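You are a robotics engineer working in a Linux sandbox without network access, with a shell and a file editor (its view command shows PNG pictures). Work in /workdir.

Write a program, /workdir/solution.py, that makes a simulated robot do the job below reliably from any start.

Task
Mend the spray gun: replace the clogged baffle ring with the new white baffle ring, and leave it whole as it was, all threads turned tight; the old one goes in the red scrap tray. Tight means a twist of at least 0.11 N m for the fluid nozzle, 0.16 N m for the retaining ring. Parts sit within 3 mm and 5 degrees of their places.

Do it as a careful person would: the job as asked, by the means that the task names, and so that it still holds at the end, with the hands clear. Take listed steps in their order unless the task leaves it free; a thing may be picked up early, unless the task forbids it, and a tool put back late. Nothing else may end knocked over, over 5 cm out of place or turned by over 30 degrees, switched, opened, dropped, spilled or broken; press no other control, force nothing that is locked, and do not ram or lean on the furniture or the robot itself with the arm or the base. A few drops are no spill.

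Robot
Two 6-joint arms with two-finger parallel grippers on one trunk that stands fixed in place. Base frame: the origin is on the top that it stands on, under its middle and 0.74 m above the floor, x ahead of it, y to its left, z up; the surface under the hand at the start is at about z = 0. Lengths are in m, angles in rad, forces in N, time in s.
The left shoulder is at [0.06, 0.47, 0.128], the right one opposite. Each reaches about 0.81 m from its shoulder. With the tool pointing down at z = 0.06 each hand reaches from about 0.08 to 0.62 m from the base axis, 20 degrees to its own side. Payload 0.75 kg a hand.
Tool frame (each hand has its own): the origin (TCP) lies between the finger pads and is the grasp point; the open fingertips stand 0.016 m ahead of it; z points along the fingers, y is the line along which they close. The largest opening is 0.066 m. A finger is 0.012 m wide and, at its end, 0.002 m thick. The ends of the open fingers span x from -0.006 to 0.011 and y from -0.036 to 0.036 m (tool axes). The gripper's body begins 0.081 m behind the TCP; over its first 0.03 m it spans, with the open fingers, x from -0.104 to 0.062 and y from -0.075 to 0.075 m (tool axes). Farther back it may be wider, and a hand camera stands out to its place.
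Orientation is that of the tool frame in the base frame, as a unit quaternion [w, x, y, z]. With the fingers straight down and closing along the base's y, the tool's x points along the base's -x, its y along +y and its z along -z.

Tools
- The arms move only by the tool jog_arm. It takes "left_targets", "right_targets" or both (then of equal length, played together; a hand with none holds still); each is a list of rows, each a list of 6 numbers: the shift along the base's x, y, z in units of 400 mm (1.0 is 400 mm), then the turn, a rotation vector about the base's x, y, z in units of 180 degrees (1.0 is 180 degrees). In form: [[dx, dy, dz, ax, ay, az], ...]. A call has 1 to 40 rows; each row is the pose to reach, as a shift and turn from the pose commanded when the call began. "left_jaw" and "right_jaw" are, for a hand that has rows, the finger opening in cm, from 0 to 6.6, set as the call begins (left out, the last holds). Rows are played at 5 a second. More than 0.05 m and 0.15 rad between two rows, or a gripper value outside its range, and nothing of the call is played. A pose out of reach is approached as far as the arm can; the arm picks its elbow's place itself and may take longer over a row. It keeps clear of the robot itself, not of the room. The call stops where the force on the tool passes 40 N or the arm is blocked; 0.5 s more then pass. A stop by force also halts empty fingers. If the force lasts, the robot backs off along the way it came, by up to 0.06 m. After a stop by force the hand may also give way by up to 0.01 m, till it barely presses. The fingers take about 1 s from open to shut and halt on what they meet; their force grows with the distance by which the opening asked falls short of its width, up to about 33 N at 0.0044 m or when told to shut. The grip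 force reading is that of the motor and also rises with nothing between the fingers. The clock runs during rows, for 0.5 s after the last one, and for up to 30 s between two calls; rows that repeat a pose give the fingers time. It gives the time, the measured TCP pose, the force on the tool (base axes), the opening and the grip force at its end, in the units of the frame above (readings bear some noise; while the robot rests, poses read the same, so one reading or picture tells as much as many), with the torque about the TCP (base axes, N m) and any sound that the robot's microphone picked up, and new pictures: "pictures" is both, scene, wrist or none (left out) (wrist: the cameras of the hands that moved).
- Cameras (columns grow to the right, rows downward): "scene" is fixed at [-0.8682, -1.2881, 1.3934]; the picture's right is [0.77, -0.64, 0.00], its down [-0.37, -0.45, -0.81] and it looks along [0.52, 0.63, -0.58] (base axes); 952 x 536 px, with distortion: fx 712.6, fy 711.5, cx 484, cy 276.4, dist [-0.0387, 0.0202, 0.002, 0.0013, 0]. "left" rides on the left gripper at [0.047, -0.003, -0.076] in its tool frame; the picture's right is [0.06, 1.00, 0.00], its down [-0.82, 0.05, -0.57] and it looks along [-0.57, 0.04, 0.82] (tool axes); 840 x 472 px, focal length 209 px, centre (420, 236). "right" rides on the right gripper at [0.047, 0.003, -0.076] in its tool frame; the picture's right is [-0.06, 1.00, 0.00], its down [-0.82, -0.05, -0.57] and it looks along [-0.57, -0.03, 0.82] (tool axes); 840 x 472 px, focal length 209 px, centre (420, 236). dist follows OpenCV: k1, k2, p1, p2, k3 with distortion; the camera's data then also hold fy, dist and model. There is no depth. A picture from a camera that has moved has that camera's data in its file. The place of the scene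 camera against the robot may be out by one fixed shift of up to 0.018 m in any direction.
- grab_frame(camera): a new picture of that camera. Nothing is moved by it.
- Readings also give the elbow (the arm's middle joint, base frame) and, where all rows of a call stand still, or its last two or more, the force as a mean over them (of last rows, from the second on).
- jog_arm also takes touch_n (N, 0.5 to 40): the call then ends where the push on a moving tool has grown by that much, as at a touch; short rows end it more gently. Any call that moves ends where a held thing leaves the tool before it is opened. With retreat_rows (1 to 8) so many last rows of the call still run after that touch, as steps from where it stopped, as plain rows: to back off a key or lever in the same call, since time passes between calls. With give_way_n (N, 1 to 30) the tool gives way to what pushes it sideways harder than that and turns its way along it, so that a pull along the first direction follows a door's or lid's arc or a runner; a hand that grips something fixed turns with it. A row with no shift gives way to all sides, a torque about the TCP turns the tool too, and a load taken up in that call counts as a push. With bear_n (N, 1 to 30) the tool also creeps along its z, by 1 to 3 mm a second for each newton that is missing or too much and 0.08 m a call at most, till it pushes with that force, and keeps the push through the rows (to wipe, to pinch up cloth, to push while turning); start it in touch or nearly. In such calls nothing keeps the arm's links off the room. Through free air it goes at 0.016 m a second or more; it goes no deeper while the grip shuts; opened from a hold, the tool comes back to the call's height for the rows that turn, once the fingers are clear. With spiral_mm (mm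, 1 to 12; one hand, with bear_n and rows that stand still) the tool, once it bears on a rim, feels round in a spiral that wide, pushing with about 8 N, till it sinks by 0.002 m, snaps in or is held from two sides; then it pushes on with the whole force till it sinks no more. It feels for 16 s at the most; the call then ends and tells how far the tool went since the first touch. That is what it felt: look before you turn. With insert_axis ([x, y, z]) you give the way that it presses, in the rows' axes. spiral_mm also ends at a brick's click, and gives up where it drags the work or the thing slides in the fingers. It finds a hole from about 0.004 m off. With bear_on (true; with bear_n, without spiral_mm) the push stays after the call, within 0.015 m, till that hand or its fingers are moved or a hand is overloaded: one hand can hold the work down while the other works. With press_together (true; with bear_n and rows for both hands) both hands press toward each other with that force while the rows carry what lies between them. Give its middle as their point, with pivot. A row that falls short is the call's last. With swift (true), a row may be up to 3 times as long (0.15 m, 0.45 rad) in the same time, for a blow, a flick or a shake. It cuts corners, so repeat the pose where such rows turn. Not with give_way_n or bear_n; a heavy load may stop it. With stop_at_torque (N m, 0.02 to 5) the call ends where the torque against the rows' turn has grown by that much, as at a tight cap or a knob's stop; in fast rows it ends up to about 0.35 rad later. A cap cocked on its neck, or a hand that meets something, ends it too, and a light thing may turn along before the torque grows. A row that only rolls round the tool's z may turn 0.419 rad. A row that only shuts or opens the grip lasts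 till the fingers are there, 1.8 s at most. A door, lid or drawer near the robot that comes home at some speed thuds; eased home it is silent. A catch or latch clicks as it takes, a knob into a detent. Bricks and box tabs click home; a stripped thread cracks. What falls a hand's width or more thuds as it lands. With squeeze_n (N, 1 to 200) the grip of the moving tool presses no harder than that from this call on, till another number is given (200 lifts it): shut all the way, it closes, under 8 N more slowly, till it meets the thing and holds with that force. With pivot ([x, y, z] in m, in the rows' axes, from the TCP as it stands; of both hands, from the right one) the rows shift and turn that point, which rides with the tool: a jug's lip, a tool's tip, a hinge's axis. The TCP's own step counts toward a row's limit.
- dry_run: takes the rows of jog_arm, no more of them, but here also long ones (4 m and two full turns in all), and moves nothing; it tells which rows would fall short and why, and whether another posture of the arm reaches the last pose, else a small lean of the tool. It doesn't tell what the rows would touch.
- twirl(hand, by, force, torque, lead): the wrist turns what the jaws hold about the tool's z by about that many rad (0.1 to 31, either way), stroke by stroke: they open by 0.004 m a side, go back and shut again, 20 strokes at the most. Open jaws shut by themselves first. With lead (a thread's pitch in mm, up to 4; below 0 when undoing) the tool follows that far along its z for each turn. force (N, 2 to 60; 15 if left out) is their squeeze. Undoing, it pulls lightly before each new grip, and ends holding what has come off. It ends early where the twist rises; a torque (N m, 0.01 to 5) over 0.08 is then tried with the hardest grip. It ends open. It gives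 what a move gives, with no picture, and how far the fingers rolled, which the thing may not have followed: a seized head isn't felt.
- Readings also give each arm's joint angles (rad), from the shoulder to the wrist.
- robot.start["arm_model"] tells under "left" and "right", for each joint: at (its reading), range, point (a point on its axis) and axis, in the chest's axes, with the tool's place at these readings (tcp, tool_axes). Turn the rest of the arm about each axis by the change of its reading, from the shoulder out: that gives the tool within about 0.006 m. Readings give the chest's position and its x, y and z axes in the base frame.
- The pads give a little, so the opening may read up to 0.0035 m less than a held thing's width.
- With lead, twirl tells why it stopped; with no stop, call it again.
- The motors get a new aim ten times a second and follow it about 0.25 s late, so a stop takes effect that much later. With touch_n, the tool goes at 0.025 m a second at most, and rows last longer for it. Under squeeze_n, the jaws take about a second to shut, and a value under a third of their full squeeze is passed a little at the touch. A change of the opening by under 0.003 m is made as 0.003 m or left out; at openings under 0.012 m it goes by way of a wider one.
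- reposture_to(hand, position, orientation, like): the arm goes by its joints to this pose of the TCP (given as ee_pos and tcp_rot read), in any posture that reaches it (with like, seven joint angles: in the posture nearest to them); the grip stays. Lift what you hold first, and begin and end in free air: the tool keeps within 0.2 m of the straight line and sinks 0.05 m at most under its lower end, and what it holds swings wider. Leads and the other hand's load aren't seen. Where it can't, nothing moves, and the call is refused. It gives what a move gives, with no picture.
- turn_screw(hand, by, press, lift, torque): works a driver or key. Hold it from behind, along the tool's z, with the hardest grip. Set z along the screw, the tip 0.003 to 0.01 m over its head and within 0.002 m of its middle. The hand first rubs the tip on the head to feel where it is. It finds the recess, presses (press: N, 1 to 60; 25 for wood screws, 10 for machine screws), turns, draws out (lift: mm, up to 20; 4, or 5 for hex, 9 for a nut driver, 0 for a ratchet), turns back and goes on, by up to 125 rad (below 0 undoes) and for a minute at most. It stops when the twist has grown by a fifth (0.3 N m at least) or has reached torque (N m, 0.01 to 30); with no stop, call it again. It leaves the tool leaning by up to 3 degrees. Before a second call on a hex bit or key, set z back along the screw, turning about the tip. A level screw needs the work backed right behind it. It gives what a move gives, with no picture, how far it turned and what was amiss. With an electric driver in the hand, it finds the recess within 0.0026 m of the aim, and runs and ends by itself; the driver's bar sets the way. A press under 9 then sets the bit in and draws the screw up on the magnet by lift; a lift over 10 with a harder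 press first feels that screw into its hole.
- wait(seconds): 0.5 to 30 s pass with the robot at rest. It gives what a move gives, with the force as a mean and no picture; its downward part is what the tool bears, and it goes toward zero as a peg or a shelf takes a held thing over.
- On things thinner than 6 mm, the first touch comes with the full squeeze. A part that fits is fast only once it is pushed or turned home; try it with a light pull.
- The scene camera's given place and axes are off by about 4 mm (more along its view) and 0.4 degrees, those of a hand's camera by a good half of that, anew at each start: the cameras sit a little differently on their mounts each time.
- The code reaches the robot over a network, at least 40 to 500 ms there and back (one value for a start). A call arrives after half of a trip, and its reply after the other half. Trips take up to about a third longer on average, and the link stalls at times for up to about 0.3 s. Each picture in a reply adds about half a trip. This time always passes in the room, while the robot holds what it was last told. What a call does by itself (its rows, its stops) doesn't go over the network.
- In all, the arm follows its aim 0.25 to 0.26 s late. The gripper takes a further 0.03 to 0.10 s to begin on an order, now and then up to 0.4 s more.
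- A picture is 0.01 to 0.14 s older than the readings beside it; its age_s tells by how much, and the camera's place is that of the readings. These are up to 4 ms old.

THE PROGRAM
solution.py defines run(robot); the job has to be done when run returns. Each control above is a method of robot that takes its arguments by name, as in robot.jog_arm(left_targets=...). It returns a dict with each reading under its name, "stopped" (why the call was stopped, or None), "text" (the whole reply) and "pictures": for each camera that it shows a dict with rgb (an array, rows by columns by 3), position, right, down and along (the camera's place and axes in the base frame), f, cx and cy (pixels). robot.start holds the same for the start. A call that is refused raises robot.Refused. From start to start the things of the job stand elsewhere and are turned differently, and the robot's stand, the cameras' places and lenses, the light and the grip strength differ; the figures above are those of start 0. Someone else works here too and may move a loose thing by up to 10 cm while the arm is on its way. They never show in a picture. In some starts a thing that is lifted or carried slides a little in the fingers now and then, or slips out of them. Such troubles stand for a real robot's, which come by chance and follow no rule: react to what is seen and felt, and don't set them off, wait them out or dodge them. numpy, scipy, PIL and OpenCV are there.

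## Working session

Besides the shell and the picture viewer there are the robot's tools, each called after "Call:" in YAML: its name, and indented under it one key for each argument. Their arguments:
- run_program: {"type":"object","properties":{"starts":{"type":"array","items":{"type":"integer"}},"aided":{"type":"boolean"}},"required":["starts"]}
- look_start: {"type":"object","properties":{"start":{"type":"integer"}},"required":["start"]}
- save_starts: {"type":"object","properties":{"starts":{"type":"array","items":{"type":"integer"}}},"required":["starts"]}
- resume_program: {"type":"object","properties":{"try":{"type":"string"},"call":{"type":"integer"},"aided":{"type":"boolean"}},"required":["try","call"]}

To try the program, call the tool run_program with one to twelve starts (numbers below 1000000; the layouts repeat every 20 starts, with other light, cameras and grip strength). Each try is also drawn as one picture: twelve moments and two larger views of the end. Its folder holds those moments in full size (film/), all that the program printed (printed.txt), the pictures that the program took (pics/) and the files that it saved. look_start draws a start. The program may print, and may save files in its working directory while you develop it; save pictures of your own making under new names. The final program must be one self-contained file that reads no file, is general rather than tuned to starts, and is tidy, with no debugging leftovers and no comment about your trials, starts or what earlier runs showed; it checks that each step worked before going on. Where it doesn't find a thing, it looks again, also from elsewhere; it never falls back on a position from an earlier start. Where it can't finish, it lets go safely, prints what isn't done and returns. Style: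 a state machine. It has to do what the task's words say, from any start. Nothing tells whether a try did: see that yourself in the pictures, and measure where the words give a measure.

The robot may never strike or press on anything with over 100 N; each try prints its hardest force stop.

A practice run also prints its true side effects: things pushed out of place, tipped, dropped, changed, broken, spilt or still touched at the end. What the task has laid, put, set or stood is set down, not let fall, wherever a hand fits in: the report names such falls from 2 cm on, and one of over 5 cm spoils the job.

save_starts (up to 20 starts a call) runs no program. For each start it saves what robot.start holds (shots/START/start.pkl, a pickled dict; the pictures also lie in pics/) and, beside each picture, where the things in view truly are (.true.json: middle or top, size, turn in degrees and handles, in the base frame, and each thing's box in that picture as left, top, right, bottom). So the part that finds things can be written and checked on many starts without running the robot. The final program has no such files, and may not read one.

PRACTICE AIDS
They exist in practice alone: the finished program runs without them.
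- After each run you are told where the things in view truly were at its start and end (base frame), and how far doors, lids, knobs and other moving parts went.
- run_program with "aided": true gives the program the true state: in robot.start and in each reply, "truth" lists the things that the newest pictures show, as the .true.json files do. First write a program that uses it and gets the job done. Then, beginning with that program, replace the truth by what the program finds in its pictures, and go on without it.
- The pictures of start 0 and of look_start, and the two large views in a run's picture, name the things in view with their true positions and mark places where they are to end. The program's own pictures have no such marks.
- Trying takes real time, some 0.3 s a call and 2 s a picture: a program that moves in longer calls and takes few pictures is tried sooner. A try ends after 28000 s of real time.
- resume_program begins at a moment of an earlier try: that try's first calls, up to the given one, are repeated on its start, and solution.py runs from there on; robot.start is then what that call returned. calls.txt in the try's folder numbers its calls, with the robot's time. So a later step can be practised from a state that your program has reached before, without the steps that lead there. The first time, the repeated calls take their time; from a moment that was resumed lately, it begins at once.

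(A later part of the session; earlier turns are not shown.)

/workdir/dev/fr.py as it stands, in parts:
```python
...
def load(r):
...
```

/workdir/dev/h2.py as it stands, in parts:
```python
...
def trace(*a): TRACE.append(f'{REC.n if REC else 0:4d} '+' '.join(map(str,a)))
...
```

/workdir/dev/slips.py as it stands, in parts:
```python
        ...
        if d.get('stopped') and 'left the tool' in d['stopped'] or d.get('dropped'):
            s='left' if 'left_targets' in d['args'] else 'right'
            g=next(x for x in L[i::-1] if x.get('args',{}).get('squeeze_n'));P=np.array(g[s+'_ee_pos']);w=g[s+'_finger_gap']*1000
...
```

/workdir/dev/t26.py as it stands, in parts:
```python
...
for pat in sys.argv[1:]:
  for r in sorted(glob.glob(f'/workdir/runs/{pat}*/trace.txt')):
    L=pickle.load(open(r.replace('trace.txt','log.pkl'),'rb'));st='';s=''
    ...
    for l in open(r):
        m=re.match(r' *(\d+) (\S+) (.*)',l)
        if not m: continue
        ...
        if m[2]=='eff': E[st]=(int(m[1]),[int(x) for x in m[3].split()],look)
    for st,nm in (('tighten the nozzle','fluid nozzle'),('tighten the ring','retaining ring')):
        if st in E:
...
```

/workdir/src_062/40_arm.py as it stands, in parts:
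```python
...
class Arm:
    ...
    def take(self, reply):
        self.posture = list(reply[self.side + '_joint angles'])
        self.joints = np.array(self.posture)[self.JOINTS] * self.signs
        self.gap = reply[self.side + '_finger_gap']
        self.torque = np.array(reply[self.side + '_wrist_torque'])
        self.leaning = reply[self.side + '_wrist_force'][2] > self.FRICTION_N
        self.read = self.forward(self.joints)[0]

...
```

```bash
cd /workdir; cat > dev/t27.py <<'E'
# t27.py RUNS : true turn of the part against the wrist's in the last tightening steps
import sys,glob,pickle,re,numpy as np
for pat in sys.argv[1:]:
  for r in sorted(glob.glob(f'/workdir/runs/{pat}*/trace.txt')):
    L={d['n']:d for d in pickle.load(open(r.replace('trace.txt','log.pkl'),'rb'))};st='';s='';E={}
    for l in open(r):
        m=re.match(r' *(\d+) (\S+) (.*)',l)
        if not m: continue
        if m[2]=='==': st=m[3]
        if m[2]=='eff': E.setdefault(st,[]).append((int(m[1]),[int(x) for x in m[3].split()]))
    for st,nm in (('tighten the nozzle','fluid nozzle'),('tighten the ring','retaining ring')):
        if st in E:
            n,e=E[st][-1];k=min(len(e),6);D=[L[i] for i in range(n+len(e)-1-k,n+len(e))]
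            Y=[[t['yaw'] for t in d.get('truth') or [] if t['name']==nm] for d in D]
            if not all(Y): continue
            side='left' if 'left_targets' in D[-1]['args'] else 'right';q=np.degrees([d[side+'_joint angles'][6] for d in D])
            y=-((np.diff(np.ravel(Y))+180)%360-180)
            s+=f" | {nm[-4:]} {y.astype(int).tolist()} of {abs(np.diff(q)).round().astype(int).tolist()} {e[-k:]}"
    if s: print(r[14:27],s.replace(',',''))
E
python3 dev/t27.py 058 061 064
```

```text
058_start3000  | zzle [6 3 1 3 1 1] of [7 3 2 2 2 2] [6 6 11 16 19 20] | ring [2 2 2 2 2 2] of [2 2 2 2 2 2] [17 19 24 25 29 31]
058_start3001  | zzle [7 2 1 1 1 1] of [7 2 2 2 2 2] [14 19 20 19 23 25] | ring [2 2 2 2 2 2] of [2 2 2 2 2 2] [19 20 23 27 31 32]
058_start3003  | zzle [7 2 2 1 1 1] of [7 2 2 2 2 2] [14 16 19 19 24 28] | ring [3 2 1 3 2 1] of [2 2 2 2 2 2] [19 20 27 25 32 38]
058_start3004  | zzle [7 2 1 2 1 2] of [7 2 2 2 2 2] [12 13 17 17 23 26] | ring [7 7 2 2 2 2] of [7 7 2 2 2 2] [8 21 20 22 30 31]
058_start3005  | zzle [8 7 8 6 2 2] of [8 7 7 7 2 2] [4 5 8 19 25 27] | ring [2 2 2 2 2 2] of [2 2 2 2 2 2] [23 24 25 29 34 38]
058_start3007  | zzle [7 2 2 2 2 2] of [7 2 2 2 2 2] [11 16 18 22 25 31] | ring [2 2 2 2 3 2] of [2 2 2 2 2 2] [19 19 22 26 30 33]
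058_start3012  | zzle [7 2 2 3 1 2] of [7 2 2 2 2 2] [8 12 14 15 25 26] | ring [2 2 2 2 2 2] of [2 2 2 2 2 2] [17 18 23 21 29 30]
058_start3013  | zzle [7 2 7 2 1 2] of [7 2 7 2 2 2] [8 7 15 18 21 28] | ring [2 2 2 3 1 3] of [2 2 2 2 2 3] [19 26 28 27 32 29]
058_start3015  | zzle [2 2 2 2 1 2] of [2 2 2 2 2 2] [8 11 15 17 24 26] | ring [3 2 2 2 2 2] of [2 2 2 2 2 2] [17 23 22 25 29 31]
058_start3017  | zzle [7 7 2 2 2 1] of [7 7 2 2 2 2] [4 11 16 20 21 22] | ring [2 2 2 2 3 2] of [2 2 2 2 2 2] [21 23 26 27 29 29]
058_start3018  | zzle [2 3 2 1 2 1] of [2 2 2 2 2 2] [11 13 15 21 25 28] | ring [2 2 2 2 3 2] of [2 2 2 2 2 2] [19 24 27 29 32 35]
061_start4001  | zzle [7 7 7 2 2 2] of [8 7 7 2 2 2] [-3 3 11 15 22 24] | ring [2 2 2 2 2 2] of [2 2 2 2 2 2] [20 21 24 28 29 35]
061_start4004  | zzle [7 7 7 2 2 2] of [7 7 7 2 2 2] [2 5 13 16 21 21] | ring [1 2 2 2 2 2] of [2 2 2 2 2 2] [23 25 28 29 32 32]
061_start4007  | zzle [1 0 0 0 1 1] of [2 3 2 2 2 2] [13 11 10 12 22 26] | ring [2 2 2 2 3 2] of [2 2 2 2 2 2] [16 21 24 25 28 27]
061_start4009  | zzle [2 2 2 2 0 2] of [2 2 2 2 2 2] [19 19 21 20 27 32] | ring [2 2 2 2 3 2] of [3 2 2 2 2 2] [16 21 28 30 32 35]
061_start4011  | zzle [8 7 7 2 2 2] of [8 7 7 2 2 2] [9 9 16 16 24 23] | ring [2 2 2 2 2 2] of [2 2 2 2 2 2] [20 22 26 27 30 33]
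061_start4015  | zzle [2 2 3 1 2 1] of [2 2 2 2 2 2] [8 13 14 17 21 25] | ring [2 2 2 2 2 3] of [2 2 2 2 2 2] [12 15 18 22 26 27]
061_start4018  | zzle [2 2 2 2 1 1] of [2 2 2 2 2 2] [14 18 17 22 25 28] | ring [2 2 2 3 2 1] of [2 2 2 3 2 1] [23 25 29 27 27 49]
064_start5001  | zzle [8 2 2 1 2 1] of [7 2 2 2 2 2] [12 13 20 22 23 28] | ring [7 2 2 2 2 2] of [7 2 2 2 2 2] [19 22 23 29 31 34]
064_start5003  | zzle [7 7 2 2 1 1] of [7 7 2 2 2 2] [8 14 20 20 26 26] | ring [3 2 2 2 2 2] of [3 2 2 2 2 2] [17 22 26 27 31 36]
064_start5005  | zzle [7 7 3 1 2 1] of [7 7 3 2 2 2] [3 11 11 14 22 23] | ring [2 2 2 3 2 2] of [2 2 2 2 2 2] [14 19 20 23 27 28]
064_start5007  | zzle [8 7 7 2 2 1] of [7 7 7 3 2 2] [0 4 9 8 18 18] | ring [2 2 2 2 2 2] of [2 2 2 2 2 2] [10 15 18 21 23 26]
064_start5008  | zzle [7 7 6 2 1 1] of [7 7 7 2 2 2] [5 6 14 16 20 24] | ring [2 2 2 3 2 2] of [2 2 2 3 2 2] [15 21 23 25 28 30]
064_start5010  | zzle [7 8 8 6 6 1] of [7 8 8 7 7 2] [0 1 -2 6 21 22] | ring [2 2 2 3 1 3] of [2 2 2 2 2 2] [21 21 25 28 32 31]
064_start5011  | zzle [2 1 2 1 1 2] of [2 2 2 2 2 2] [14 17 18 20 25 24] | ring [3 2 2 2 2 2] of [2 2 2 2 2 2] [20 22 26 25 31 34]
064_start5013  | zzle [7 7 2 1 1 1] of [7 7 2 2 2 2] [2 17 13 18 19 20] | ring [2 2 2 3 2 2] of [2 2 2 2 2 2] [14 18 22 21 28 28]
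064_start5016  | zzle [8 7 7 7 2 1] of [8 8 7 7 2 2] [1 -1 6 16 20 22] | ring [3 2 2 2 2 2] of [2 2 2 2 2 2] [18 23 20 25 28 29]
064_start5019  | zzle [2 2 3 2 2 2] of [2 2 2 2 2 2] [13 15 15 17 22 23] | ring [2 2 2 3 2 2] of [2 2 2 2 2 2] [22 25 29 29 33 37]
```

```bash
cd /workdir; ls; wc -l src/*; cat src/60_job.py
```

```text
__pycache__
dev
good_041.py
good_063.py
pics
runs
shots
solution.py
src
src_031
src_037
src_040
src_041
src_046
src_057
src_060
src_062
start0
v
   328 src/10_geometry.py
   249 src/20_vision.py
   119 src/30_models.py
   191 src/40_arm.py
   108 src/45_eye.py
   560 src/50_shop.py
   511 src/60_job.py
  2066 total


# --------------------------------------------------------------------- job

class Job(Workshop):
    """The steps of the job. Each first sees whether it is still needed, so it can be begun again."""

    CARRY_N, TURN_N = 25, 200           # squeeze
    CRAMPED = 6                         # crowding at which the hand would touch something
    STROKE = 2.6                        # the wrist rolls this far to either side of its middle

    def survey(self):
        for hand in self.hands:
            hand.anchor(Pose(downward(0), hand.read.t))
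            hand.jaws(0.066)
        for hand in self.hands:
            if not any(hand.calibrate() for _ in itertools.chain([None], self.lookouts(hand))) and not hand.mounts:
                raise Trouble(f'the {hand.side} camera does not show its fingers')
            self.find_leaflet(hand)
        self.find(self.right, GUN)
        self.find(self.right, BOARD)
        self.retire(self.left)
        self.find(self.left, TRAY)
        for part in (OLD_BAFFLE, NOZZLE, CAP, RING):
            self.note(part, GUN, self.on_gun(part.home))
        self.visit(self.right, BOARD, lambda: Pose(downward(0), self.bodies[BOARD].pose.t + UP * 0.2))
        self.find_leaflet(self.right)
        board = self.bodies[BOARD]
        self.right.glide(Pose(downward(0), board.pose.t + UP * 0.12))
        self.look(self.right, reaches=COARSE)
        view = self.right.view()
        ends = view.project(self.right.camera.inv()(board.pose([PIN, PIN * [-1, -1, 1]])))
        wood = view.sample(cv2.blur(view.material('wood'), (9, 9)), ends[None])[0]
        board.pose = board.pose @ Pose.upright(0, 0, 0, np.pi * wood.argmin())
        self.note(NEW_BAFFLE, BOARD, board.pose @ Pose(t=PIN))
        self.review(self.right)

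    # -- grasping and setting down

    def grip(self, hand, part, squeeze):
        try:
            hand.jaws(0, squeeze)
        except Trouble:                     # a part that swings square between the pads stops the call
            hand.jaws(0, squeeze)
        if not -2.8 * MM < hand.gap - part.width < 2 * MM:
            hand.jaws(part.width + 14 * MM)
            self.doubt(part)
            raise Trouble(f'the fingers did not shut on the {part.name}')
        self.leads[part].clear()

    def pick(self, hand, part, lean=None):
        """Take a part from where it is and lift it clear. `lean` is given where the part is to go onto the gun."""
        def grasp(lift, most=np.pi):
            return part.grasp(self.bodies[part].pose, heading, min(lean, most), skew).shifted(UP * lift)

        place, skew = self.places[part], None
        if place is hand:
            return
        if place is GUN:
            heading, lean = self.visit_gun(hand, part)
        else:
            cost, heading, lean, skew = self.approach(hand, part, lean)
            if cost == np.inf:
                self.places[part] = None
                raise Trouble(f'there is no way to take the {part.name}')
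            self.visit(hand, GUN if place is PERCH else place, lambda: self.vantage(hand, grasp(0), place))
        hand.jaws(min(0.066, part.width + (24 if skew else 16) * MM))
        if hand.station is not GUN:
            self.lean_over(hand, lambda most: grasp(0.06, most), lean)
        self.watch(hand, part, COARSE)
        if place is BENCH and self.crowding(grasp(0), part) > self.CRAMPED + 1:
            raise Trouble(f'the {part.name} does not lie as it seemed to')
        for lift in (22 * MM, 10 * MM, 0):
            hand.settle(grasp(lift), 2.5 if lift else 1.2)
            self.watch(hand, part)
        hand.settle(grasp(0))
        self.grip(hand, part, self.CARRY_N)
        hand.hold(part, self.bodies[part].pose)
        self.places[part] = hand
        self.lift(hand, part)
        self.check_grip(hand, part)

    def lift(self, hand, part):
        """Raise the held part in small steps till it is clear of what it stood on."""
        start = hand.pose
        way = part.clear - (start @ hand.held.pose).t[2] if hand.station is GUN else 8 * MM
        for lift in np.arange(4 * MM, way + 6 * MM, 6 * MM):
            hand.trim(start.shifted(UP * lift))
            if hand.pose.t[2] < start.t[2] + lift - 10 * MM:
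                self.release(hand, part)
                raise Trouble(f'the {part.name} is stuck')

    def vantage(self, hand, tool, station):
        """The pose from which to come down to a tool pose. The board and the tray are best seen straight down."""
        if station is BENCH:
            return self.aloft(hand, tool)
        return tool.shifted(UP * 0.04) if station is PERCH else Pose(downward(tool.yaw), [*tool.t[:2], 0.2])

    def approach(self, hand, part, gun_lean):
        """The cost, heading, lean and skew for taking a part that lies about: clear of its neighbours, and such
        that it can then be put onto the gun or stood upright."""
        pose, place = self.bodies[part].pose, self.places[part]

        def cost(*way):
            tool = part.grasp(pose, *way)
            inside, high = part.squared(tool.inv() @ pose), self.vantage(hand, tool, place)
            crowding = max(self.crowding(tool.shifted(share * (high.t - tool.t)), part) for share in np.arange(4) / 4)
            if place is BENCH and crowding > self.CRAMPED or hand.reach(high) is None:
                return np.inf
            total = crowding + self.ease(hand, tool) + 0.2 * abs(wrap(tool.yaw - 0.7)) + 30 * abs(way[2] or 0)
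            if gun_lean is None:
                lacking = self.righting(part, inside, -np.pi, np.pi) - self.righting(part, inside)
                total += 8 * abs(lacking) + abs(way[1] + 0.2)
            elif part.period:
                total += self.placing(hand, part, inside)[0]
            return total

        leans = np.array([-37, -25, -12, 0, 15, 30, 45]) * DEG if gun_lean is None else [gun_lean]
        if pose.aslant:
            ways = itertools.product(pose.azimuth + np.array([0, np.pi]), leans, np.arange(-30, 31, 15) * DEG)
        else:
            ways = itertools.product(HEADINGS, leans, [None])
        return min((cost(*way), *way) for way in ways)

    @staticmethod
    def righting(part, inside, least=-39 * DEG, most=45 * DEG):
        """The lean of the tool, within limits, at which a held part stands upright. Scrap may lie either way up."""
        lean = np.arctan2(-inside.R[0, 2], -inside.R[2, 2])
        return np.clip(wrap(lean, np.pi) if part is OLD_BAFFLE else lean, least, most)

    def placing(self, hand, part, inside):
        """The best of the turns that a held part may have on the gun, as (cost, turn)."""
        return min((self.strain_at_gun(hand, self.on_gun(part.clear + 0.015, yaw) @ inside.inv())
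                    + 2 * bool(part.period and yaw), yaw) for yaw in np.arange(0, 2 * np.pi, part.period or 15 * DEG))

    def check_grip(self, hand, part):
        if abs(hand.gap - part.width) > 4 * MM:
            raise Trouble(f'the {part.name} is no longer between the fingers')
        self.bodies[part].pose = hand.pose @ hand.held.pose

    def release(self, hand, part):
        pose = hand.pose @ hand.held.pose
        hand.jaws(part.width + 14 * MM)
        hand.held = None
        if hand.station is GUN and part.rest < pose.t[2] < part.guided:
            pose.t[2] = (pose.t[2] + part.rest) / 2
        station = hand.station
        pose = Pose.upright(*pose.t, pose.yaw) if station is GUN else part.settled(pose, station.floor)
        self.note(part, station, pose)

    def free_spot(self, part, station):
        """A place in a station's frame with room for a part, as near to its usual one as may be."""
        spots = grid([0, 0, 0, 0.085, 0.03, 0], [1, 1, 1, 0.017, 0.015, 1])[:, 3:] if station is BOARD else []
        usual = np.array([part.spot, 0, 0])

        def cost(spot):
            room = self.clearance(part, self.bodies[station].pose(spot))
            return np.linalg.norm(spot - usual) + 20 * max(0, 10 * MM - room)

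        return min([usual, *spots], key=cost) + UP * station.floor

    def bare_spots(self, part):
        """The places of the bench between the arms where a part would lie by itself."""
        spots = grid([0, 0, 0, 0.14, 0.175, 0], slack(1, 1, 35, 1))[:, 3:] + [0.25, 0, 0]
        return [spot for spot in spots if self.clearance(part, spot) > 0.03
                and all(self.support(spot + out)[1] == 0 for out in circle(8) * (part.radius + 0.025))]

    def set_down(self, hand, part, station):
        """Lower the held part onto the floor of a station, as nearly upright as the hand can lean.
        On the bench, it is put where the other hand can take it."""
        def over(lift, spot, heading, most=np.pi):
            R = downward(heading, min(self.righting(part, hand.held.pose), most)) @ hand.held.pose.R
            return part.resting(R, self.bodies[station].pose(spot) + UP * lift) @ hand.held.pose.inv()

        def cost(way):
            tool = over(0, *way)
            total = self.crowding(tool, part) + self.ease(hand, tool)
            total += self.ease(hand, self.vantage(hand, tool, station))
            if station is TRAY:
                return total + abs(np.cos(tool.yaw - self.bodies[TRAY].pose.yaw))
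            if station is BENCH:
                return total + np.linalg.norm(tool.t - self.other(hand).shoulder) / 0.02
            return total + 0.2 * abs(wrap(tool.yaw - 0.7))

        spots = self.bare_spots(part) if station is BENCH else [self.free_spot(part, station)]
        spot, _ = way = min(itertools.product(spots, HEADINGS), key=cost)
        self.visit(hand, station, lambda: self.vantage(hand, over(0, *way), station))
        self.check_grip(hand, part)
        hand.glide(over(0.06, *way, 10 * DEG))
        self.look(hand, reaches=COARSE)
        self.review(hand)
        if self.clearance(part, self.bodies[station].pose(spot)) < 3 * MM:
            raise Trouble(f'the place for the {part.name} is taken')
        lean, askew = self.righting(part, hand.held.pose), hand.held.solids is not part.solids
        if lean > 12 * DEG:
            self.lean_over(hand, lambda most: over(0.04, *way, most), lean)
            self.look(hand, reaches=COARSE)
        hand.settle(over(0.015, *way), 3)
        self.look(hand)
        for lift in (8 * MM, 3 * MM):
            hand.trim(over(lift, *way))
        self.look(hand, reaches=FINE)
        hand.trim(over(-1.5 * MM, *way), learn=0)
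        for _ in range(4 * askew):
            before = hand.pose
            hand.trim(before.shifted(UP * -3 * MM), learn=0)
            if hand.pose.t[2] > before.t[2] - MM:
                break
        self.check_grip(hand, part)
        self.release(hand, part)
        hand.glide(hand.pose.shifted(UP * 0.04))
        if askew or station is BENCH:       # how it has come to lie is to be seen afresh
            self.places[part] = None
        else:
            self.watch(hand, part, COARSE)

    def within_reach(self, hand, part):
        """Whether a hand can take a part about as well as the other one."""
        if self.places[part] in (GUN, *self.hands):
            return self.places[part] is not self.other(hand)
        cost = self.approach(hand, part, None)[0]
        return cost < 8 or cost < self.approach(self.other(hand), part, None)[0] + 8

    def put_away(self, part, station):
        """Bring a part into the tray, or to stand upright on the board, from wherever it is."""
        hand = self.left if station is TRAY else self.right
        for _ in range(7):
            if self.places[part] is None:
                self.seek(hand, part)
            if self.places[part] is station and (station is TRAY or not part.posture(self.bodies[part].pose)):
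                return
            if self.within_reach(hand, part):
                self.pick(hand, part)
                self.set_down(hand, part, station)
            else:
                self.pick(self.other(hand), part)
                self.set_down(self.other(hand), part, BENCH)
        raise Trouble(f'the {part.name} does not stay upright')

    def fit(self, part):
        """Put a part onto the gun's head."""
        hand = self.right
        if self.places[part] is None:
            self.seek(hand, part)
        if self.places[part] is GUN and self.bodies[part].pose.t[2] < part.rest + 3 * MM:
            return
        self.put_away(part, BOARD)
        self.pick(hand, part, self.stance(hand, part)[1])
        yaw = self.placing(hand, part, hand.held.pose)[1]

        def over(z):
            return self.on_gun(z, yaw) @ hand.held.pose.inv()

        def beside(z):
            """From here the held part does not hide the head."""
            tool = over(z)
            way = rot(UP * tool.yaw) @ [max(0, part.radius + 5 * MM + 0.06 * tool.R[2, 0]), 0, 0]
            return self.first_in_reach(hand, tool.R, [tool.t + way, tool.t + way / 2]) or tool

        def height():
            return (hand.pose @ hand.held.pose).t[2]

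        self.visit(hand, GUN, lambda: beside(part.clear + 0.02))
        self.check_grip(hand, part)
        self.look(hand, reaches=COARSE)
        for _ in range(3):
            hand.settle(beside(part.clear + 8 * MM), 3)
            self.look(hand)
            if hand.slid:
                raise Trouble(f'the {part.name} has slid in the fingers')
            hand.settle(over(part.clear + 8 * MM), 4)
            for _ in range(4):
                self.look(hand, reaches=FINE)
                if hand.miss(over(part.clear)) < 1.6:
                    break
                hand.settle(over(part.clear))
            self.check_grip(hand, part)
            catches = 0
            while height() > part.rest + MM and catches < (4 if height() > part.guided else 1):
                before = height()
                hand.trim(over(max(before - 4 * MM, part.rest - 2 * MM)))
                self.look(hand, reaches=FINE)
                if height() > max(before - 1.5 * MM, part.rest + 1.5 * MM):
                    hand.stir(over(height() - 2 * MM), (1 + 0.5 * catches) * MM)
                    self.look(hand, reaches=FINE)
                catches = catches + 1 if height() > before - 1.5 * MM else 0
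            if height() < part.guided:
                self.release(hand, part)
                self.watch(hand, part)
                if self.bodies[part].pose.t[2] > part.rest + 3 * MM:
                    raise Trouble(f'the {part.name} does not settle on the gun')
                return
            for z in np.arange(height() + 4 * MM, part.clear + 0.014, 6 * MM):
                hand.trim(over(z))
        if part is RING:                # a cap that sits askew keeps it off
            self.put_away(RING, BOARD)
            self.put_away(CAP, BOARD)
        raise Trouble(f'the {part.name} does not go onto the gun')

    # -- threads

    def turner(self, part):
        """Bring the hand that can stand straight over the gun to a threaded part."""
        pose = Pose(downward(0), self.on_gun(0.185).t)
        hand = min(self.hands, key=lambda hand: self.ease(hand, pose) + 0.3 * (hand is self.left))
        if hand.station is not GUN:
            self.visit_gun(hand, part)
        hand.jaws(part.width + 14 * MM)
        self.watch(hand, part, COARSE)
        return hand

    def take_hold(self, hand, part, tips, wrist):
        """Shut the fingers on a part on the gun, with their tips at a height, the wrist at an angle
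        and the wrist's axis on the gun's."""
        def centred(lift=0.0):
            return Pose(downward(hand.pose.yaw), self.on_gun(tips + 16 * MM + lift).t)

        if hand.pose.t[2] > centred(0.015).t[2]:
            hand.glide(centred(0.012))
            self.watch(hand, part)
        hand.roll(wrist - hand.joints[5])
        self.watch(hand, part)
        for tolerance in np.linspace(1.8, 4, 6):
            hand.settle(centred())
            self.watch(hand, part, FINE)
            if hand.miss(centred()) < tolerance:
                break
        else:
            raise Trouble(f'the {hand.side} hand does not get around the {part.name}')
        self.grip(hand, part, self.TURN_N)

    def take_thread(self, hand, part, wrist):
        self.take_hold(hand, part, self.bodies[part].pose.t[2] + part.tip, wrist)

    def unscrew(self, part):
        """Turn a part till it has risen off its thread, and a little more."""
        if self.places[part] is not GUN:
            return
        hand = self.turner(part)
        for _ in range(9):
            before = self.bodies[part].pose.t[2]
            self.take_thread(hand, part, self.STROKE)
            hand.roll(-2 * self.STROKE)
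            hand.jaws(part.width + 14 * MM)
            self.watch(hand, part)
            if part.rest - 2 * MM < self.bodies[part].pose.t[2] < before + 0.45 * MM:
                return
        raise Trouble(f'the {part.name} does not come loose')

    def tighten(self, part):
        """Screw a part down in short steps till the twist is well over what counts as tight."""
        hand, efforts = self.turner(part), []
        for _ in range(9):
            self.take_thread(hand, part, -self.STROKE)
            hand.roll(0.05, press=2 * MM)
            twists = [0.0]
            while (hand.joints[5] < self.STROKE and min(twists[-2:]) < 1.55 * part.tight
                   and twists[-1] < 2.3 * part.tight):
                hand.roll(0.04 if twists[-1] > 0.045 else 0.13)
                efforts.append(hand.effort())
                twists.append(efforts[-1] - min(np.median(efforts), 0.06))
            hand.roll(-0.02)
            hand.jaws(part.width + 14 * MM)
            self.watch(hand, part)
            if np.sort(twists)[-3:].mean() > 1.3 * part.tight:
                if self.bodies[part].pose.t[2] > part.home + 2.5 * MM:
                    raise Trouble(f'the {part.name} binds before it is home')
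                return
        raise Trouble(f'the {part.name} does not get tight')

    def askew(self, part):
        return wrap(self.bodies[part].pose.yaw - self.bodies[GUN].pose.yaw, part.period)

    def align(self, part):
        """Turn a part that lies loose on the gun till it stands as the head had it."""
        hand = next((hand for hand in self.hands if hand.station is GUN), None) or self.turner(part)
        for _ in range(5):
            self.watch(hand, part)
            if abs(self.askew(part)) < 2 * DEG:
                return
            tips = part.home + part.tip
            if self.places[RING] is GUN:
                tips = self.bodies[RING].pose.t[2] + RING.height + 4 * MM
            hand = self.turner(RING if self.places[RING] is GUN else part)
            self.take_hold(hand, part, tips, np.clip(hand.joints[5], -2.4, 2.4))
            hand.roll(self.askew(part))
            hand.jaws(RING.width + 14 * MM)
        raise Trouble(f'the {part.name} does not stay straight')

    def loosen(self, part):
        hand = self.turner(part)
        self.take_thread(hand, part, self.STROKE)
        hand.roll(-np.pi)
        hand.jaws(part.width + 14 * MM)

    def check_cap(self):
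        self.watch(self.turner(RING), CAP)
        if abs(self.askew(CAP)) > 4 * DEG:
            raise Trouble(f'the {CAP.name} has turned along with the ring')

    def check_tray(self):
        if self.places[OLD_BAFFLE] is TRAY:
            R = downward(self.approach(self.left, OLD_BAFFLE, None)[1])
            self.visit(self.left, TRAY, lambda: Pose(R, self.middle(OLD_BAFFLE) + UP * 0.2))
            self.left.glide(Pose(R, self.middle(OLD_BAFFLE) + UP * 0.08))
            self.review(self.left)
        self.put_away(OLD_BAFFLE, TRAY)

    def finish(self):
        for hand in self.hands:
            self.retire(hand)

    # -- trouble

    def recover(self):
        """Get the hands free, and note what they no longer hold."""
        for hand in self.hands:
            hand.play([hand.aim])
            for part in self.parts_at(hand):
                pose = hand.pose @ hand.held.pose
                if abs(hand.gap - part.width) > 4 * MM:
                    hand.held = None
                    self.note(part, None, pose)
                elif hand.station is GUN and pose.t[2] < part.guided:
                    self.release(hand, part)
                else:
                    self.lift(hand, part)
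            if not hand.held:
                hand.jaws(min(0.066, hand.gap + 14 * MM))
            self.rise(hand)
            if hand.adrift:
                hand.anchor(hand.read)
            hand.switch(None)
            hand.corrections.clear()
        for part in self.parts_at(PERCH):
            self.places[part] = None

    def attempt(self, step, *arguments):
        """Carry out a step and tell if it worked. If not, say why and get ready for the next."""
        for action, given in [(step, arguments)] + [(Job.recover, ())] * 3:
            try:
                action(self, *given)
                return action is step
            except Exception as trouble:
                print(f'Setback: {trouble}')
        return False

    def lower(self, hand, part, station):
        """Without looking, feel the held part down onto a station and let go."""
        spot = self.bodies[station].pose(self.free_spot(part, station))
        hand.glide(Pose(downward(0), spot + UP * 0.2))
        hand.switch(station)
        tool = part.resting(downward(0) @ hand.held.pose.R, spot) @ hand.held.pose.inv()
        for lift in (0.03, 0.01, 0):
            hand.settle(tool.shifted(UP * lift))
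        self.release(hand, part)

    def give_up(self):
        """Set down what the hands hold, and take them away."""
        for hand, step in itertools.product(self.hands, (Job.set_down, Job.lower)):
            for part in self.parts_at(hand):
                self.attempt(step, hand, part, TRAY if hand is self.left else BOARD)
        self.attempt(Job.finish)


# name: (step, its arguments, the next state, the state to go back to after trouble)
STATES = {
    'find the things': (Job.survey, (), 'unscrew the ring', 'find the things'),
    'unscrew the ring': (Job.unscrew, (RING,), 'take off the ring', 'unscrew the ring'),
    'take off the ring': (Job.put_away, (RING, BOARD), 'take off the cap', 'unscrew the ring'),
    'take off the cap': (Job.put_away, (CAP, BOARD), 'unscrew the nozzle', 'take off the cap'),
    'unscrew the nozzle': (Job.unscrew, (NOZZLE,), 'take off the nozzle', 'unscrew the nozzle'),
    'take off the nozzle': (Job.put_away, (NOZZLE, BOARD), 'scrap the old baffle', 'unscrew the nozzle'),
    'scrap the old baffle': (Job.put_away, (OLD_BAFFLE, TRAY), 'fit the new baffle', 'scrap the old baffle'),
    'fit the new baffle': (Job.fit, (NEW_BAFFLE,), 'align the new baffle', 'fit the new baffle'),
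    'align the new baffle': (Job.align, (NEW_BAFFLE,), 'fit the nozzle', 'fit the new baffle'),
    'fit the nozzle': (Job.fit, (NOZZLE,), 'tighten the nozzle', 'fit the nozzle'),
    'tighten the nozzle': (Job.tighten, (NOZZLE,), 'fit the cap', 'fit the nozzle'),
    'fit the cap': (Job.fit, (CAP,), 'fit the ring', 'fit the cap'),
    'fit the ring': (Job.fit, (RING,), 'align the cap', 'fit the cap'),
    'align the cap': (Job.align, (CAP,), 'tighten the ring', 'fit the cap'),
    'tighten the ring': (Job.tighten, (RING,), 'check the cap', 'fit the ring'),
    'check the cap': (Job.check_cap, (), 'check the tray', 'loosen the ring'),
    'loosen the ring': (Job.loosen, (RING,), 'align the cap', 'loosen the ring'),
    'check the tray': (Job.check_tray, (), 'clear the hands', 'check the tray'),
    'clear the hands': (Job.finish, (), None, 'clear the hands'),
}
PATIENCE = 8        # setbacks in one state


def work(job, state):
    setbacks = collections.Counter()
    while state:
        step, arguments, following, fallback = STATES[state]
        if job.attempt(step, *arguments):
            state = following
        elif setbacks[state] < PATIENCE:
            setbacks[state] += 1
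            state = fallback
        else:
            job.give_up()
            undone = [state]
            while STATES[undone[-1]][2]:
                undone.append(STATES[undone[-1]][2])
            print('Not done:', ', '.join(undone))
            return
    print('The spray gun is mended.')


def run(robot):
    work(Job(robot), 'find the things')
```

```bash
cd /workdir; cat src/30_models.py; cat src/40_arm.py; cat dev/b.sh; cat dev/t26.py
```

```text
# ------------------------------------------------------------------ things
# The gun's frame stands on the bench under the spray axis, with x away from the grip.
# A part's frame is at the middle of its underside.

class Station:
    """A thing on the bench that a hand takes its bearings from. It is looked for around patches
    of a colour that lie at `mark` in its frame, and looks the same after a turn by `period`.
    A `crown` is what it bears at first, and tells its ends apart."""

    def __init__(self, name, solids=(), colour=None, mark=(0, 0, 0), period=0, floor=0, crown=()):
        self.name, self.solids, self.colour, self.period, self.crown = name, solids, colour, period, crown
        self.mark, self.floor = np.array(mark) * MM, floor * MM


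class Part:
    """A part of the gun's head. `postures` gives its solids for each tilt (in degrees) at which it can lie.
    In millimetres: its width between the pads; how far the fingertips stay above its underside; the heights
    of that underside on the gun where it is home, where it rests before it is screwed on, and where it clears
    all; and its place along the board. `contrast` is how well it stands out on the bench."""

    def __init__(self, name, postures, width, tip, home, rest, clear, spot=0, tight=0.0, period=0, contrast=1.0):
        self.name, self.tight, self.period, self.contrast = name, tight, period * DEG, contrast
        self.postures = {tilt * DEG: solids for tilt, solids in postures.items()}
        self.solids, self.shape, *_ = postures.values()
        self.figure = postures[max(tilt for tilt in postures if tilt < 180)]      # its full outline from any side
        self.width, self.tip, self.home, self.rest, self.clear, self.spot = (
            np.array([width, tip, home, rest, clear, spot]) * MM)
        self.guided = self.rest + 0.2 * (self.clear - self.rest)       # below this it can only slide home
        self.radius = self.solids[0].radius
        self.hull = np.vstack([solid.hull for solid in self.solids])
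        self.height = self.hull[:, 2].max()
        self.middle = UP * min(self.height / 2, self.tip + 5 * MM)

    def posture(self, pose):
        return min(self.postures, key=lambda tilt: abs(tilt - pose.tilt))

    def on_side(self, pose):
        return 0 < self.posture(pose) < np.pi

    def body(self, pose):
        return Body(self.postures[self.posture(pose)], pose)

    def turns(self):
        """The orientations in which it is looked for on the bench."""
        return [rot(UP * yaw) @ rot([tilt, 0, 0]) for tilt in self.postures
                for yaw in (np.arange(0, 360, 30) * DEG if 0 < tilt < np.pi else [0.0])]

    def resting(self, R, point):
        """Its pose, turned by R, with its middle over a point and its lowest edge at that point's height."""
        return Pose(R, point - np.r_[(R @ self.middle)[:2], (self.hull @ R[2]).min()])

    def settled(self, pose, z):
        """How it comes to lie on a level at z when it is let go at a pose."""
        R = rot(unit(np.cross(UP, pose.R[:, 2])) * (self.posture(pose) - pose.tilt)) @ pose.R
        return self.resting(R, np.r_[pose(self.middle)[:2], z])

    @staticmethod
    def squared(inside):
        """Its pose in the tool frame, once the pads have drawn it square."""
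        return inside.nudged(np.r_[np.cross(inside.R[:, 2], unit(inside.R[:, 2] * [1, 0, 1])), 0, -inside.t[1], 0])

    def grasp(self, pose, heading, lean, skew=None):
        """The tool's pose for taking it. Given a skew, the heading keeps that angle to the way in which it lies."""
        if pose.aslant:
            heading += 0 if skew is None else wrap(pose.azimuth + skew - heading, np.pi)
            point, deeper = pose(self.middle), np.clip(self.radius - 10 * MM, 0, 6 * MM) * self.on_side(pose)
        else:
            above = self.tip + 5 * MM * (np.cos(lean) + abs(np.sin(lean)))
            point, deeper = pose(UP * (self.height - above if self.posture(pose) else above)), 0.0
        return Pose(downward(heading, lean), point) @ Pose(t=UP * deeper - PAD)


PAD = np.array([3, 0, 11]) * MM                                 # the middle of the pads, in the tool frame
GUN = Station('spray gun', [
    Box((-128.3, 40.1), (-50, 50), (0, 9.5), 'vice', 3),
    Box((-114.2, -51.1), (15.4, 38.4), (8, 82.7), 'vice', 3.1),
    Box((-114.2, -51.1), (-15.4, -38.4), (8, 82.7), 'vice', 3.1),
    Box((-114, -49), (-15, 15), (60, 85)), Box((-150, 0), (-11, 11), (60, 90)), Box((-90, 0), (-8, 8), (100, 112)),
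    Box((0, 40), (-10, 10), (40, 125)), Box((-112, -52), (-66, -58), (45, 55)), Drum(14, (12, 130))],
    'vice', (-55, 0, 30), 2 * np.pi, 9.5, crown=[Drum(23.4, (136.3, 160.3), 'ring', 'far')])
BOARD = Station('parts board', [Box((-110, 110), (-60, 60), (0, 8), 'wood', spacing=8)], 'wood', (0, 0, 8), np.pi, 8)
TRAY = Station('scrap tray', [Basin((-65, 65), (-50, 50), (0, 28), 'red', 3)], 'red', (0, 0, 20), np.pi, 4)
BENCH = Station('bench')
PERCH = Station('top of the gun')                               # where a part that has fallen may hang askew
POST = [Drum(18.2, (132, 144.6)), Drum(4.5, (145, 162)), Drum(4.04, (160, 165.1), 'metal', count=16)]
NECK = [Drum(18.2, (132, 144.6), 'metal')] + POST[1:]          # its rim is dependable only where it is bare
PIN = np.array([-75, 20, 14.5]) * MM                            # where the spare baffle sits on the board
PIN_RADIUS = 7.5 * MM

RING = Part('retaining ring',
            {0: [Drum(23.4, (0, 24), 'ring'), Drum(14.17, (23, 24), 'ring', 'bore')],
             90: [Turned('ring', [(23.4, 0), (23.4, 24)])],
             180: [Drum(23.4, (24, 0), 'ring'), Drum(19, (1, 0), 'metal', 'bore')]},
            45.2, 5, 136.3, 141.3, 194, 82, tight=0.16)
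CAP = Part('air cap',
           {0: [Drum(16.2, (0, 2.5), 'brass', 'bottom'), Drum(13.65, (2, 27.1), 'brass', 'far'),
                Drum(3.3, (26, 27.1), 'metal', 'bore', 16), Wedge((7.3, 13.1), (10.5, 12.9), (-3.8, 3.8), (27.1, 37.8)),
                Wedge((-7.3, -13.1), (-10.5, -12.9), (-3.8, 3.8), (27.1, 37.8))],
            **dict.fromkeys((96, 133), [Turned('brass', [(16.2, 0), (16.2, 2.5)], [(13.65, 2), (13.65, 27.1)])])},
           27, 11, 152.8, 152.8, 184, 33, period=180)
NOZZLE = Part('fluid nozzle',
              {0: [Drum(9.8, (0, 13.2), 'metal', 'far near bottom', 32), Drum(6, (13, 18)),
                   Drum(1.97, (20, 27.8), 'metal', count=16)],
               90: [Turned('metal', [(9.3, 0), (9.3, 13.2), (1.8, 22.5)], [(1.8, 22), (1.8, 27.8)])],
               119: [Turned('metal', [(9.2, 0), (9.2, 13.2)], [(6, 13), (1.8, 22.5), (1.8, 27.8)]),
                     Drum(4.8, (1, 0), 'metal', 'bore', 20)]},
              18.5, 3, 152.8, 157.3, 168, -20, tight=0.11, contrast=0.62)
OLD_BAFFLE, NEW_BAFFLE = (
    Part(name,
         {0: [Drum(16.5, (0, 8.4), 'metal', 'far'), Drum(5.04, (7, 8.4), 'metal', 'bore', 20), Holes(11.5, 1.7, 8.4)],
          90: [Turned('metal', [(16.5, 0), (16.5, 8.4)])],
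          180: [Drum(16.5, (8.4, 0), 'metal', 'far'), Drum(5.04, (1, 0), 'metal', 'bore', 20)]},
         32, 2.3, 145, 145, 168, period=45)
    for name in ('clogged baffle ring', 'white baffle ring'))

MOUNTS = {'right': Pose(rot([-0.4683, -0.4975, 1.5752]), [0.047, 0.003, -0.076]),
          'left': Pose(rot([-0.4903, -0.4607, 1.4596]), [0.047, -0.003, -0.076])}


# --------------------------------------------------------------------- arm

class Trouble(Exception):
    """A step did not work."""


class Arm:
    """One arm, moved in joint space so that each joint's friction and sag can be allowed for."""

    JOINTS = [0, 1, 3, 4, 5, 6]
    STICTION = np.array([3.5, 6.5, 8, 3.5, 4.5, 4]) * 1e-3     # how far the aim leads a moving joint
    BURDEN = np.array([0, 0.36, 0, 0, 0, 0])                    # and how much farther for each radian of sag
    SCATTER = np.array([2, 4, 4, 2, 2.5, 2]) * 1e-3            # how well a joint that moves can be placed
    TOLERANCE = np.array([0.6 * DEG, 0.6 * DEG, 1.0 * DEG, 0.4 * MM, 0.4 * MM, 1.5 * MM])
    WRIST_STIFFNESS = 9.5                                       # N m per rad
    FRICTION_N = 14                                             # an upward force over this is a true touch
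    SUBSETS = [np.array(s) for s in itertools.product([False, True], repeat=6)]

    def __init__(self, robot, side):
        self.robot, self.side = robot, side
        model, chest = robot.start['arm_model'][side], np.array(robot.start['chest position'])
        self.rest, self.limits, points, axes = (np.array(model[key], float)[self.JOINTS]
                                                for key in ('at', 'range', 'point', 'axis'))
        self.signs = np.where([1, 0, 0, 1, 0, 1], np.sign(axes[0, 2]), 1)       # the left arm is a mirror image
        self.rest, self.points, self.axes = self.rest * self.signs, points + chest, unit(axes) * self.signs[:, None]
        self.shoulder = self.points[1]
        self.rest_pose = Pose(Rotation.from_matrix(np.array(model['tool_axes']).T).as_matrix(), model['tcp'] + chest)
        self.error = np.zeros(6)                                # from the pose that is read to the true one
        self.sag = np.array([0, -16, -9, 0, 0, 0]) * 1e-3
        self.adrift = True                                      # whether the commanded pose is in doubt
        self.take(robot.start)
        self.command, self.aim = Pose(downward(0), self.read.t), self.joints + self.sag

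    def take(self, reply):
        self.posture = list(reply[self.side + '_joint angles'])
        self.joints = np.array(self.posture)[self.JOINTS] * self.signs
        self.gap = reply[self.side + '_finger_gap']
        self.torque = np.array(reply[self.side + '_wrist_torque'])
        self.leaning = reply[self.side + '_wrist_force'][2] > self.FRICTION_N
        self.read = self.forward(self.joints)[0]

    @property
    def pose(self):
        return self.read.nudged(self.error)

    def forward(self, joints):
        pose, axes, points = Pose(), [], []
        for angle, point, axis in zip(joints - self.rest, self.points, self.axes):
            axes.append(pose.R @ axis)
            points.append(pose(point))
            turn = rot(axis * angle)
            pose = pose @ Pose(turn, point - turn @ point)
        pose = pose @ self.rest_pose
        return pose, np.c_[axes, np.cross(axes, pose.t - np.array(points))].T

    def solve(self, pose, joints):
        """The joint readings at a true pose, next to the given ones; None where it is out of reach."""
        goal = Pose(rot(-self.error[:3]) @ pose.R, pose.t - self.error[3:])
        for _ in range(25):
            there, jacobian = self.forward(joints)
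            miss = goal.twist_from(there)
            if np.linalg.norm(miss) < 1e-5:
                joints = wrap(joints)
                inside = (joints > self.limits[:, 0] + 0.05) & (joints < self.limits[:, 1] - 0.05)
                return joints if inside.all() and 0.4 < joints[2] < 2.76 else None
            step = np.linalg.solve(jacobian.T @ jacobian + 1e-6 * np.eye(6), jacobian.T @ miss)
            joints = joints + step / max(1, abs(step).max() / 0.3)
        return None

    def reach(self, pose):
        """The joint readings at a true pose, in the elbow-up posture."""
        x, y, _ = pose.t - self.shoulder
        azimuth = np.arctan2(y, x)
        return self.solve(pose, np.array([azimuth, 0.2, 1.2, 0, 1.7, wrap(azimuth - pose.yaw)]))

    def elbow(self, joints):
        turned = rot(self.axes[0] * (joints[0] - self.rest[0])) @ rot(self.axes[1] * (joints[1] - self.rest[1]))
        return self.shoulder + turned @ (self.points[2] - self.shoulder)

    def anchor(self, pose):
        """Go to a pose in free air by an absolute order, so that the commanded pose is known."""
        x, y, z, w = Rotation.from_matrix(pose.R).as_quat()
        self.take(self.robot.reposture_to(hand=self.side, position=pose.t.tolist(), orientation=[w, x, y, z],
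                                          like=self.posture))
        aim = self.solve(pose.nudged(self.error), self.joints)
        self.command, self.aim, self.adrift = pose, self.joints if aim is None else aim, False

    def play(self, aims, jaw=None, **options):
        """Send joint aims as rows, with more between them where a step is too long."""
        if jaw is not None:
            options[self.side + '_jaw'] = round(float(jaw) * 100, 2)
        steps = [(self.aim, self.command)]
        for aim in aims:
            last, twist = steps[-1][0], self.forward(aim)[0].twist_from(steps[-1][1])
            count = int(max(np.linalg.norm(twist[:3]) / 0.142, np.linalg.norm(twist[3:]) / 0.04)) + 1
            steps += [(between, self.forward(between)[0]) for between in np.linspace(last, aim, count + 1)[1:]]
        for first in range(1, len(steps), 40):
            twists = [pose.twist_from(self.command) for _, pose in steps[first:first + 40]]
            rows = [np.r_[twist[3:] / 0.4, twist[:3] / np.pi].tolist() for twist in twists]
            reply = self.robot.jog_arm(**{self.side + '_targets': rows}, **options)
            self.take(reply)
            self.aim, self.command = steps[first:first + 40][-1]
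            if reply['stopped']:
                self.aim, self.command, self.adrift = self.joints, self.read, True
                raise Trouble(f'the {self.side} arm was stopped: {reply["stopped"]}')
            if np.linalg.norm(self.command.t - self.read.t) > 0.04:
                self.aim, self.command, self.adrift = self.joints, self.read, True
                self.anchor(self.read)
                raise Trouble(f'the {self.side} arm has fallen short')

    def follow(self, path, learn=0.25):
        """Run through joint positions, each joint's aim leading by its friction; end relaxed."""
        path = np.array(path)
        friction = self.STICTION + self.BURDEN * np.clip(-self.sag, 0.005, 0.025)
        lead = np.clip(np.diff(path, axis=0, prepend=[self.joints]) / 1e-4, -1, 1) * friction
        aims = list(path + self.sag + lead)
        self.play(aims + [aims[-1]] * 2 + [path[-1] + self.sag])
        if not self.leaning:
            self.sag += learn * np.clip(path[-1] - self.joints, -0.015, 0.015)

    def glide(self, target, pace=25 * MM):
        """Take the tool along a straight line, while the wrist's joints turn evenly to where they end."""
        end, path = self.reach(target), []
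        if end is None:
            raise Trouble(f'the {self.side} arm cannot reach {target.t.round(3)}')
        way = self.forward(end)[0].t - self.read.t
        count = int(max(np.linalg.norm(way) / pace, abs(end - self.joints).max() / 0.09)) + 1
        for share in np.arange(1, count + 1) / count:
            joints = self.joints + share * (end - self.joints)
            for _ in range(5):
                there, jacobian = self.forward(joints)
                joints[:3] += np.linalg.lstsq(jacobian[3:, :3], self.read.t + share * way - there.t, rcond=0.02)[0]
            path.append(joints)
        self.follow(path)

    def miss(self, target):
        """How many tolerances the tool is from a pose."""
        return np.linalg.norm(target.twist_from(self.pose) / self.TOLERANCE)

    def trim(self, target, learn=0.25):
        """Make a small move with just those joints that promise the closest result."""
        jacobian = self.forward(self.joints)[1] / self.TOLERANCE[:, None]
        wanted = target.twist_from(self.pose) / self.TOLERANCE
        options = []
        for subset in self.SUBSETS:
            step = np.zeros(6)
            step[subset] = np.linalg.lstsq(jacobian[:, subset], wanted, rcond=None)[0]
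            cost = ((wanted - jacobian @ step) ** 2).sum() + ((jacobian * self.SCATTER * subset) ** 2).sum()
            options.append((cost, step))
        step = min(options, key=lambda option: option[0])[1]
        count = 2 + int(np.linalg.norm(wanted[3:] * self.TOLERANCE[3:]) / (3 * MM))
        if step.any():
            self.follow([self.joints + step * (k + 1) / count for k in range(count)], learn)
        return step.any()

    def settle(self, target, within=1.2, tries=6):
        """Trim until the tool is within so many tolerances of a pose, or just over what it comes down on."""
        if np.linalg.norm(target.t - self.pose.t) > 12 * MM or self.miss(target) > 40:
            self.glide(target)
        for _ in range(tries):
            if self.leaning:
                target = Pose(target.R, [*target.t[:2], self.pose.t[2] + 2 * MM])
            if self.miss(target) < within or not self.trim(target):
                break

    def stir(self, target, radius):
        """Spiral out from a pose, and back to it the other way round."""
        shares = np.linspace(0.15, 1, 13)
        offsets = radius * np.sqrt(shares) * np.exp(3.5j * np.pi * shares)
        path = [self.solve(target.shifted([offset.real, offset.imag, 0]), self.joints)
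                for offset in [*offsets, *offsets[-2::-1], 0]]
        if all(joints is not None for joints in path):
            self.follow(path, learn=0)

    def roll(self, angle, press=0.0):
        """Turn the wrist alone (positive is clockwise from above), aiming `press` lower."""
        down = np.linalg.solve(self.forward(self.joints)[1], [0, 0, 0, 0, 0, -press])
        count = int(abs(angle) / 0.14) + 1
        aims = [self.aim + down + np.eye(6)[5] * angle * (k + 1) / count for k in range(count)]
        self.play(aims)

    def effort(self):
        """The wrist's clockwise twist, friction included: by its motor, and by how far it trails its aim."""
        return (self.torque[2] + self.WRIST_STIFFNESS * (self.aim[5] - self.joints[5] - 0.004)) / 2

    def jaws(self, gap, squeeze=None):
        """Open to a gap, or shut with a force, holding still."""
        options = {'squeeze_n': squeeze} if squeeze else {}
        self.play([self.aim] * 6, jaw=gap, **options)
#!/bin/bash
# b.sh [RUN CALL] [extra python]
cd /workdir; cat src/[1-6]* dev/h2.py > solution.py
if [ -n "$2" ]; then python3 -c "
import pickle,glob
m=pickle.load(open(glob.glob('runs/$1*/marks.pkl')[0],'rb'));print('STATE=',($2,m[$2]))" >> solution.py; shift; shift; fi
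echo "$1" >> solution.py; python3 -m py_compile solution.py
# t26.py RUNS : last tightening stroke of the nozzle and the ring: grip height, drag of the baffle, end yaw
import sys,glob,pickle,re,numpy as np
for pat in sys.argv[1:]:
  for r in sorted(glob.glob(f'/workdir/runs/{pat}*/trace.txt')):
    L=pickle.load(open(r.replace('trace.txt','log.pkl'),'rb'));st='';s=''
    def truth(n):
        T={}
        for d in L:
            if d['n']<=n: T.update({t['name']:t for t in d.get('truth') or []})
        return T
    E={};look=None
    for l in open(r):
        m=re.match(r' *(\d+) (\S+) (.*)',l)
        if not m: continue
        if m[2]=='==': st=m[3]
        if 'look3 True' in l: look=float(re.search(r'rel\[(.*?)\]',l)[1].split()[2])
        if m[2]=='eff': E[st]=(int(m[1]),[int(x) for x in m[3].split()],look)
    for st,nm in (('tighten the nozzle','fluid nozzle'),('tighten the ring','retaining ring')):
        if st in E:
            n,e,z=E[st];a,b=truth(n-1),truth(n+len(e)+2)
            if nm not in b: continue
            w=lambda x:(x+180)%360-180;o='white baffle ring' if 'noz' in nm else 'brass air cap'
            s+=f" | {nm[-6:]} tips{z-16-b[nm]['foot_top_z'][0]*1e3:5.1f} z{b[nm]['foot_top_z'][0]*1e3:.0f} yaw{w(b[nm]['yaw']-b['spray gun vice']['yaw']):5.0f} drag{w(b[o]['yaw']-a[o]['yaw']):4.0f} {e[-9:]}"
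    if s: print(r[14:27],s.replace(',',''))
```

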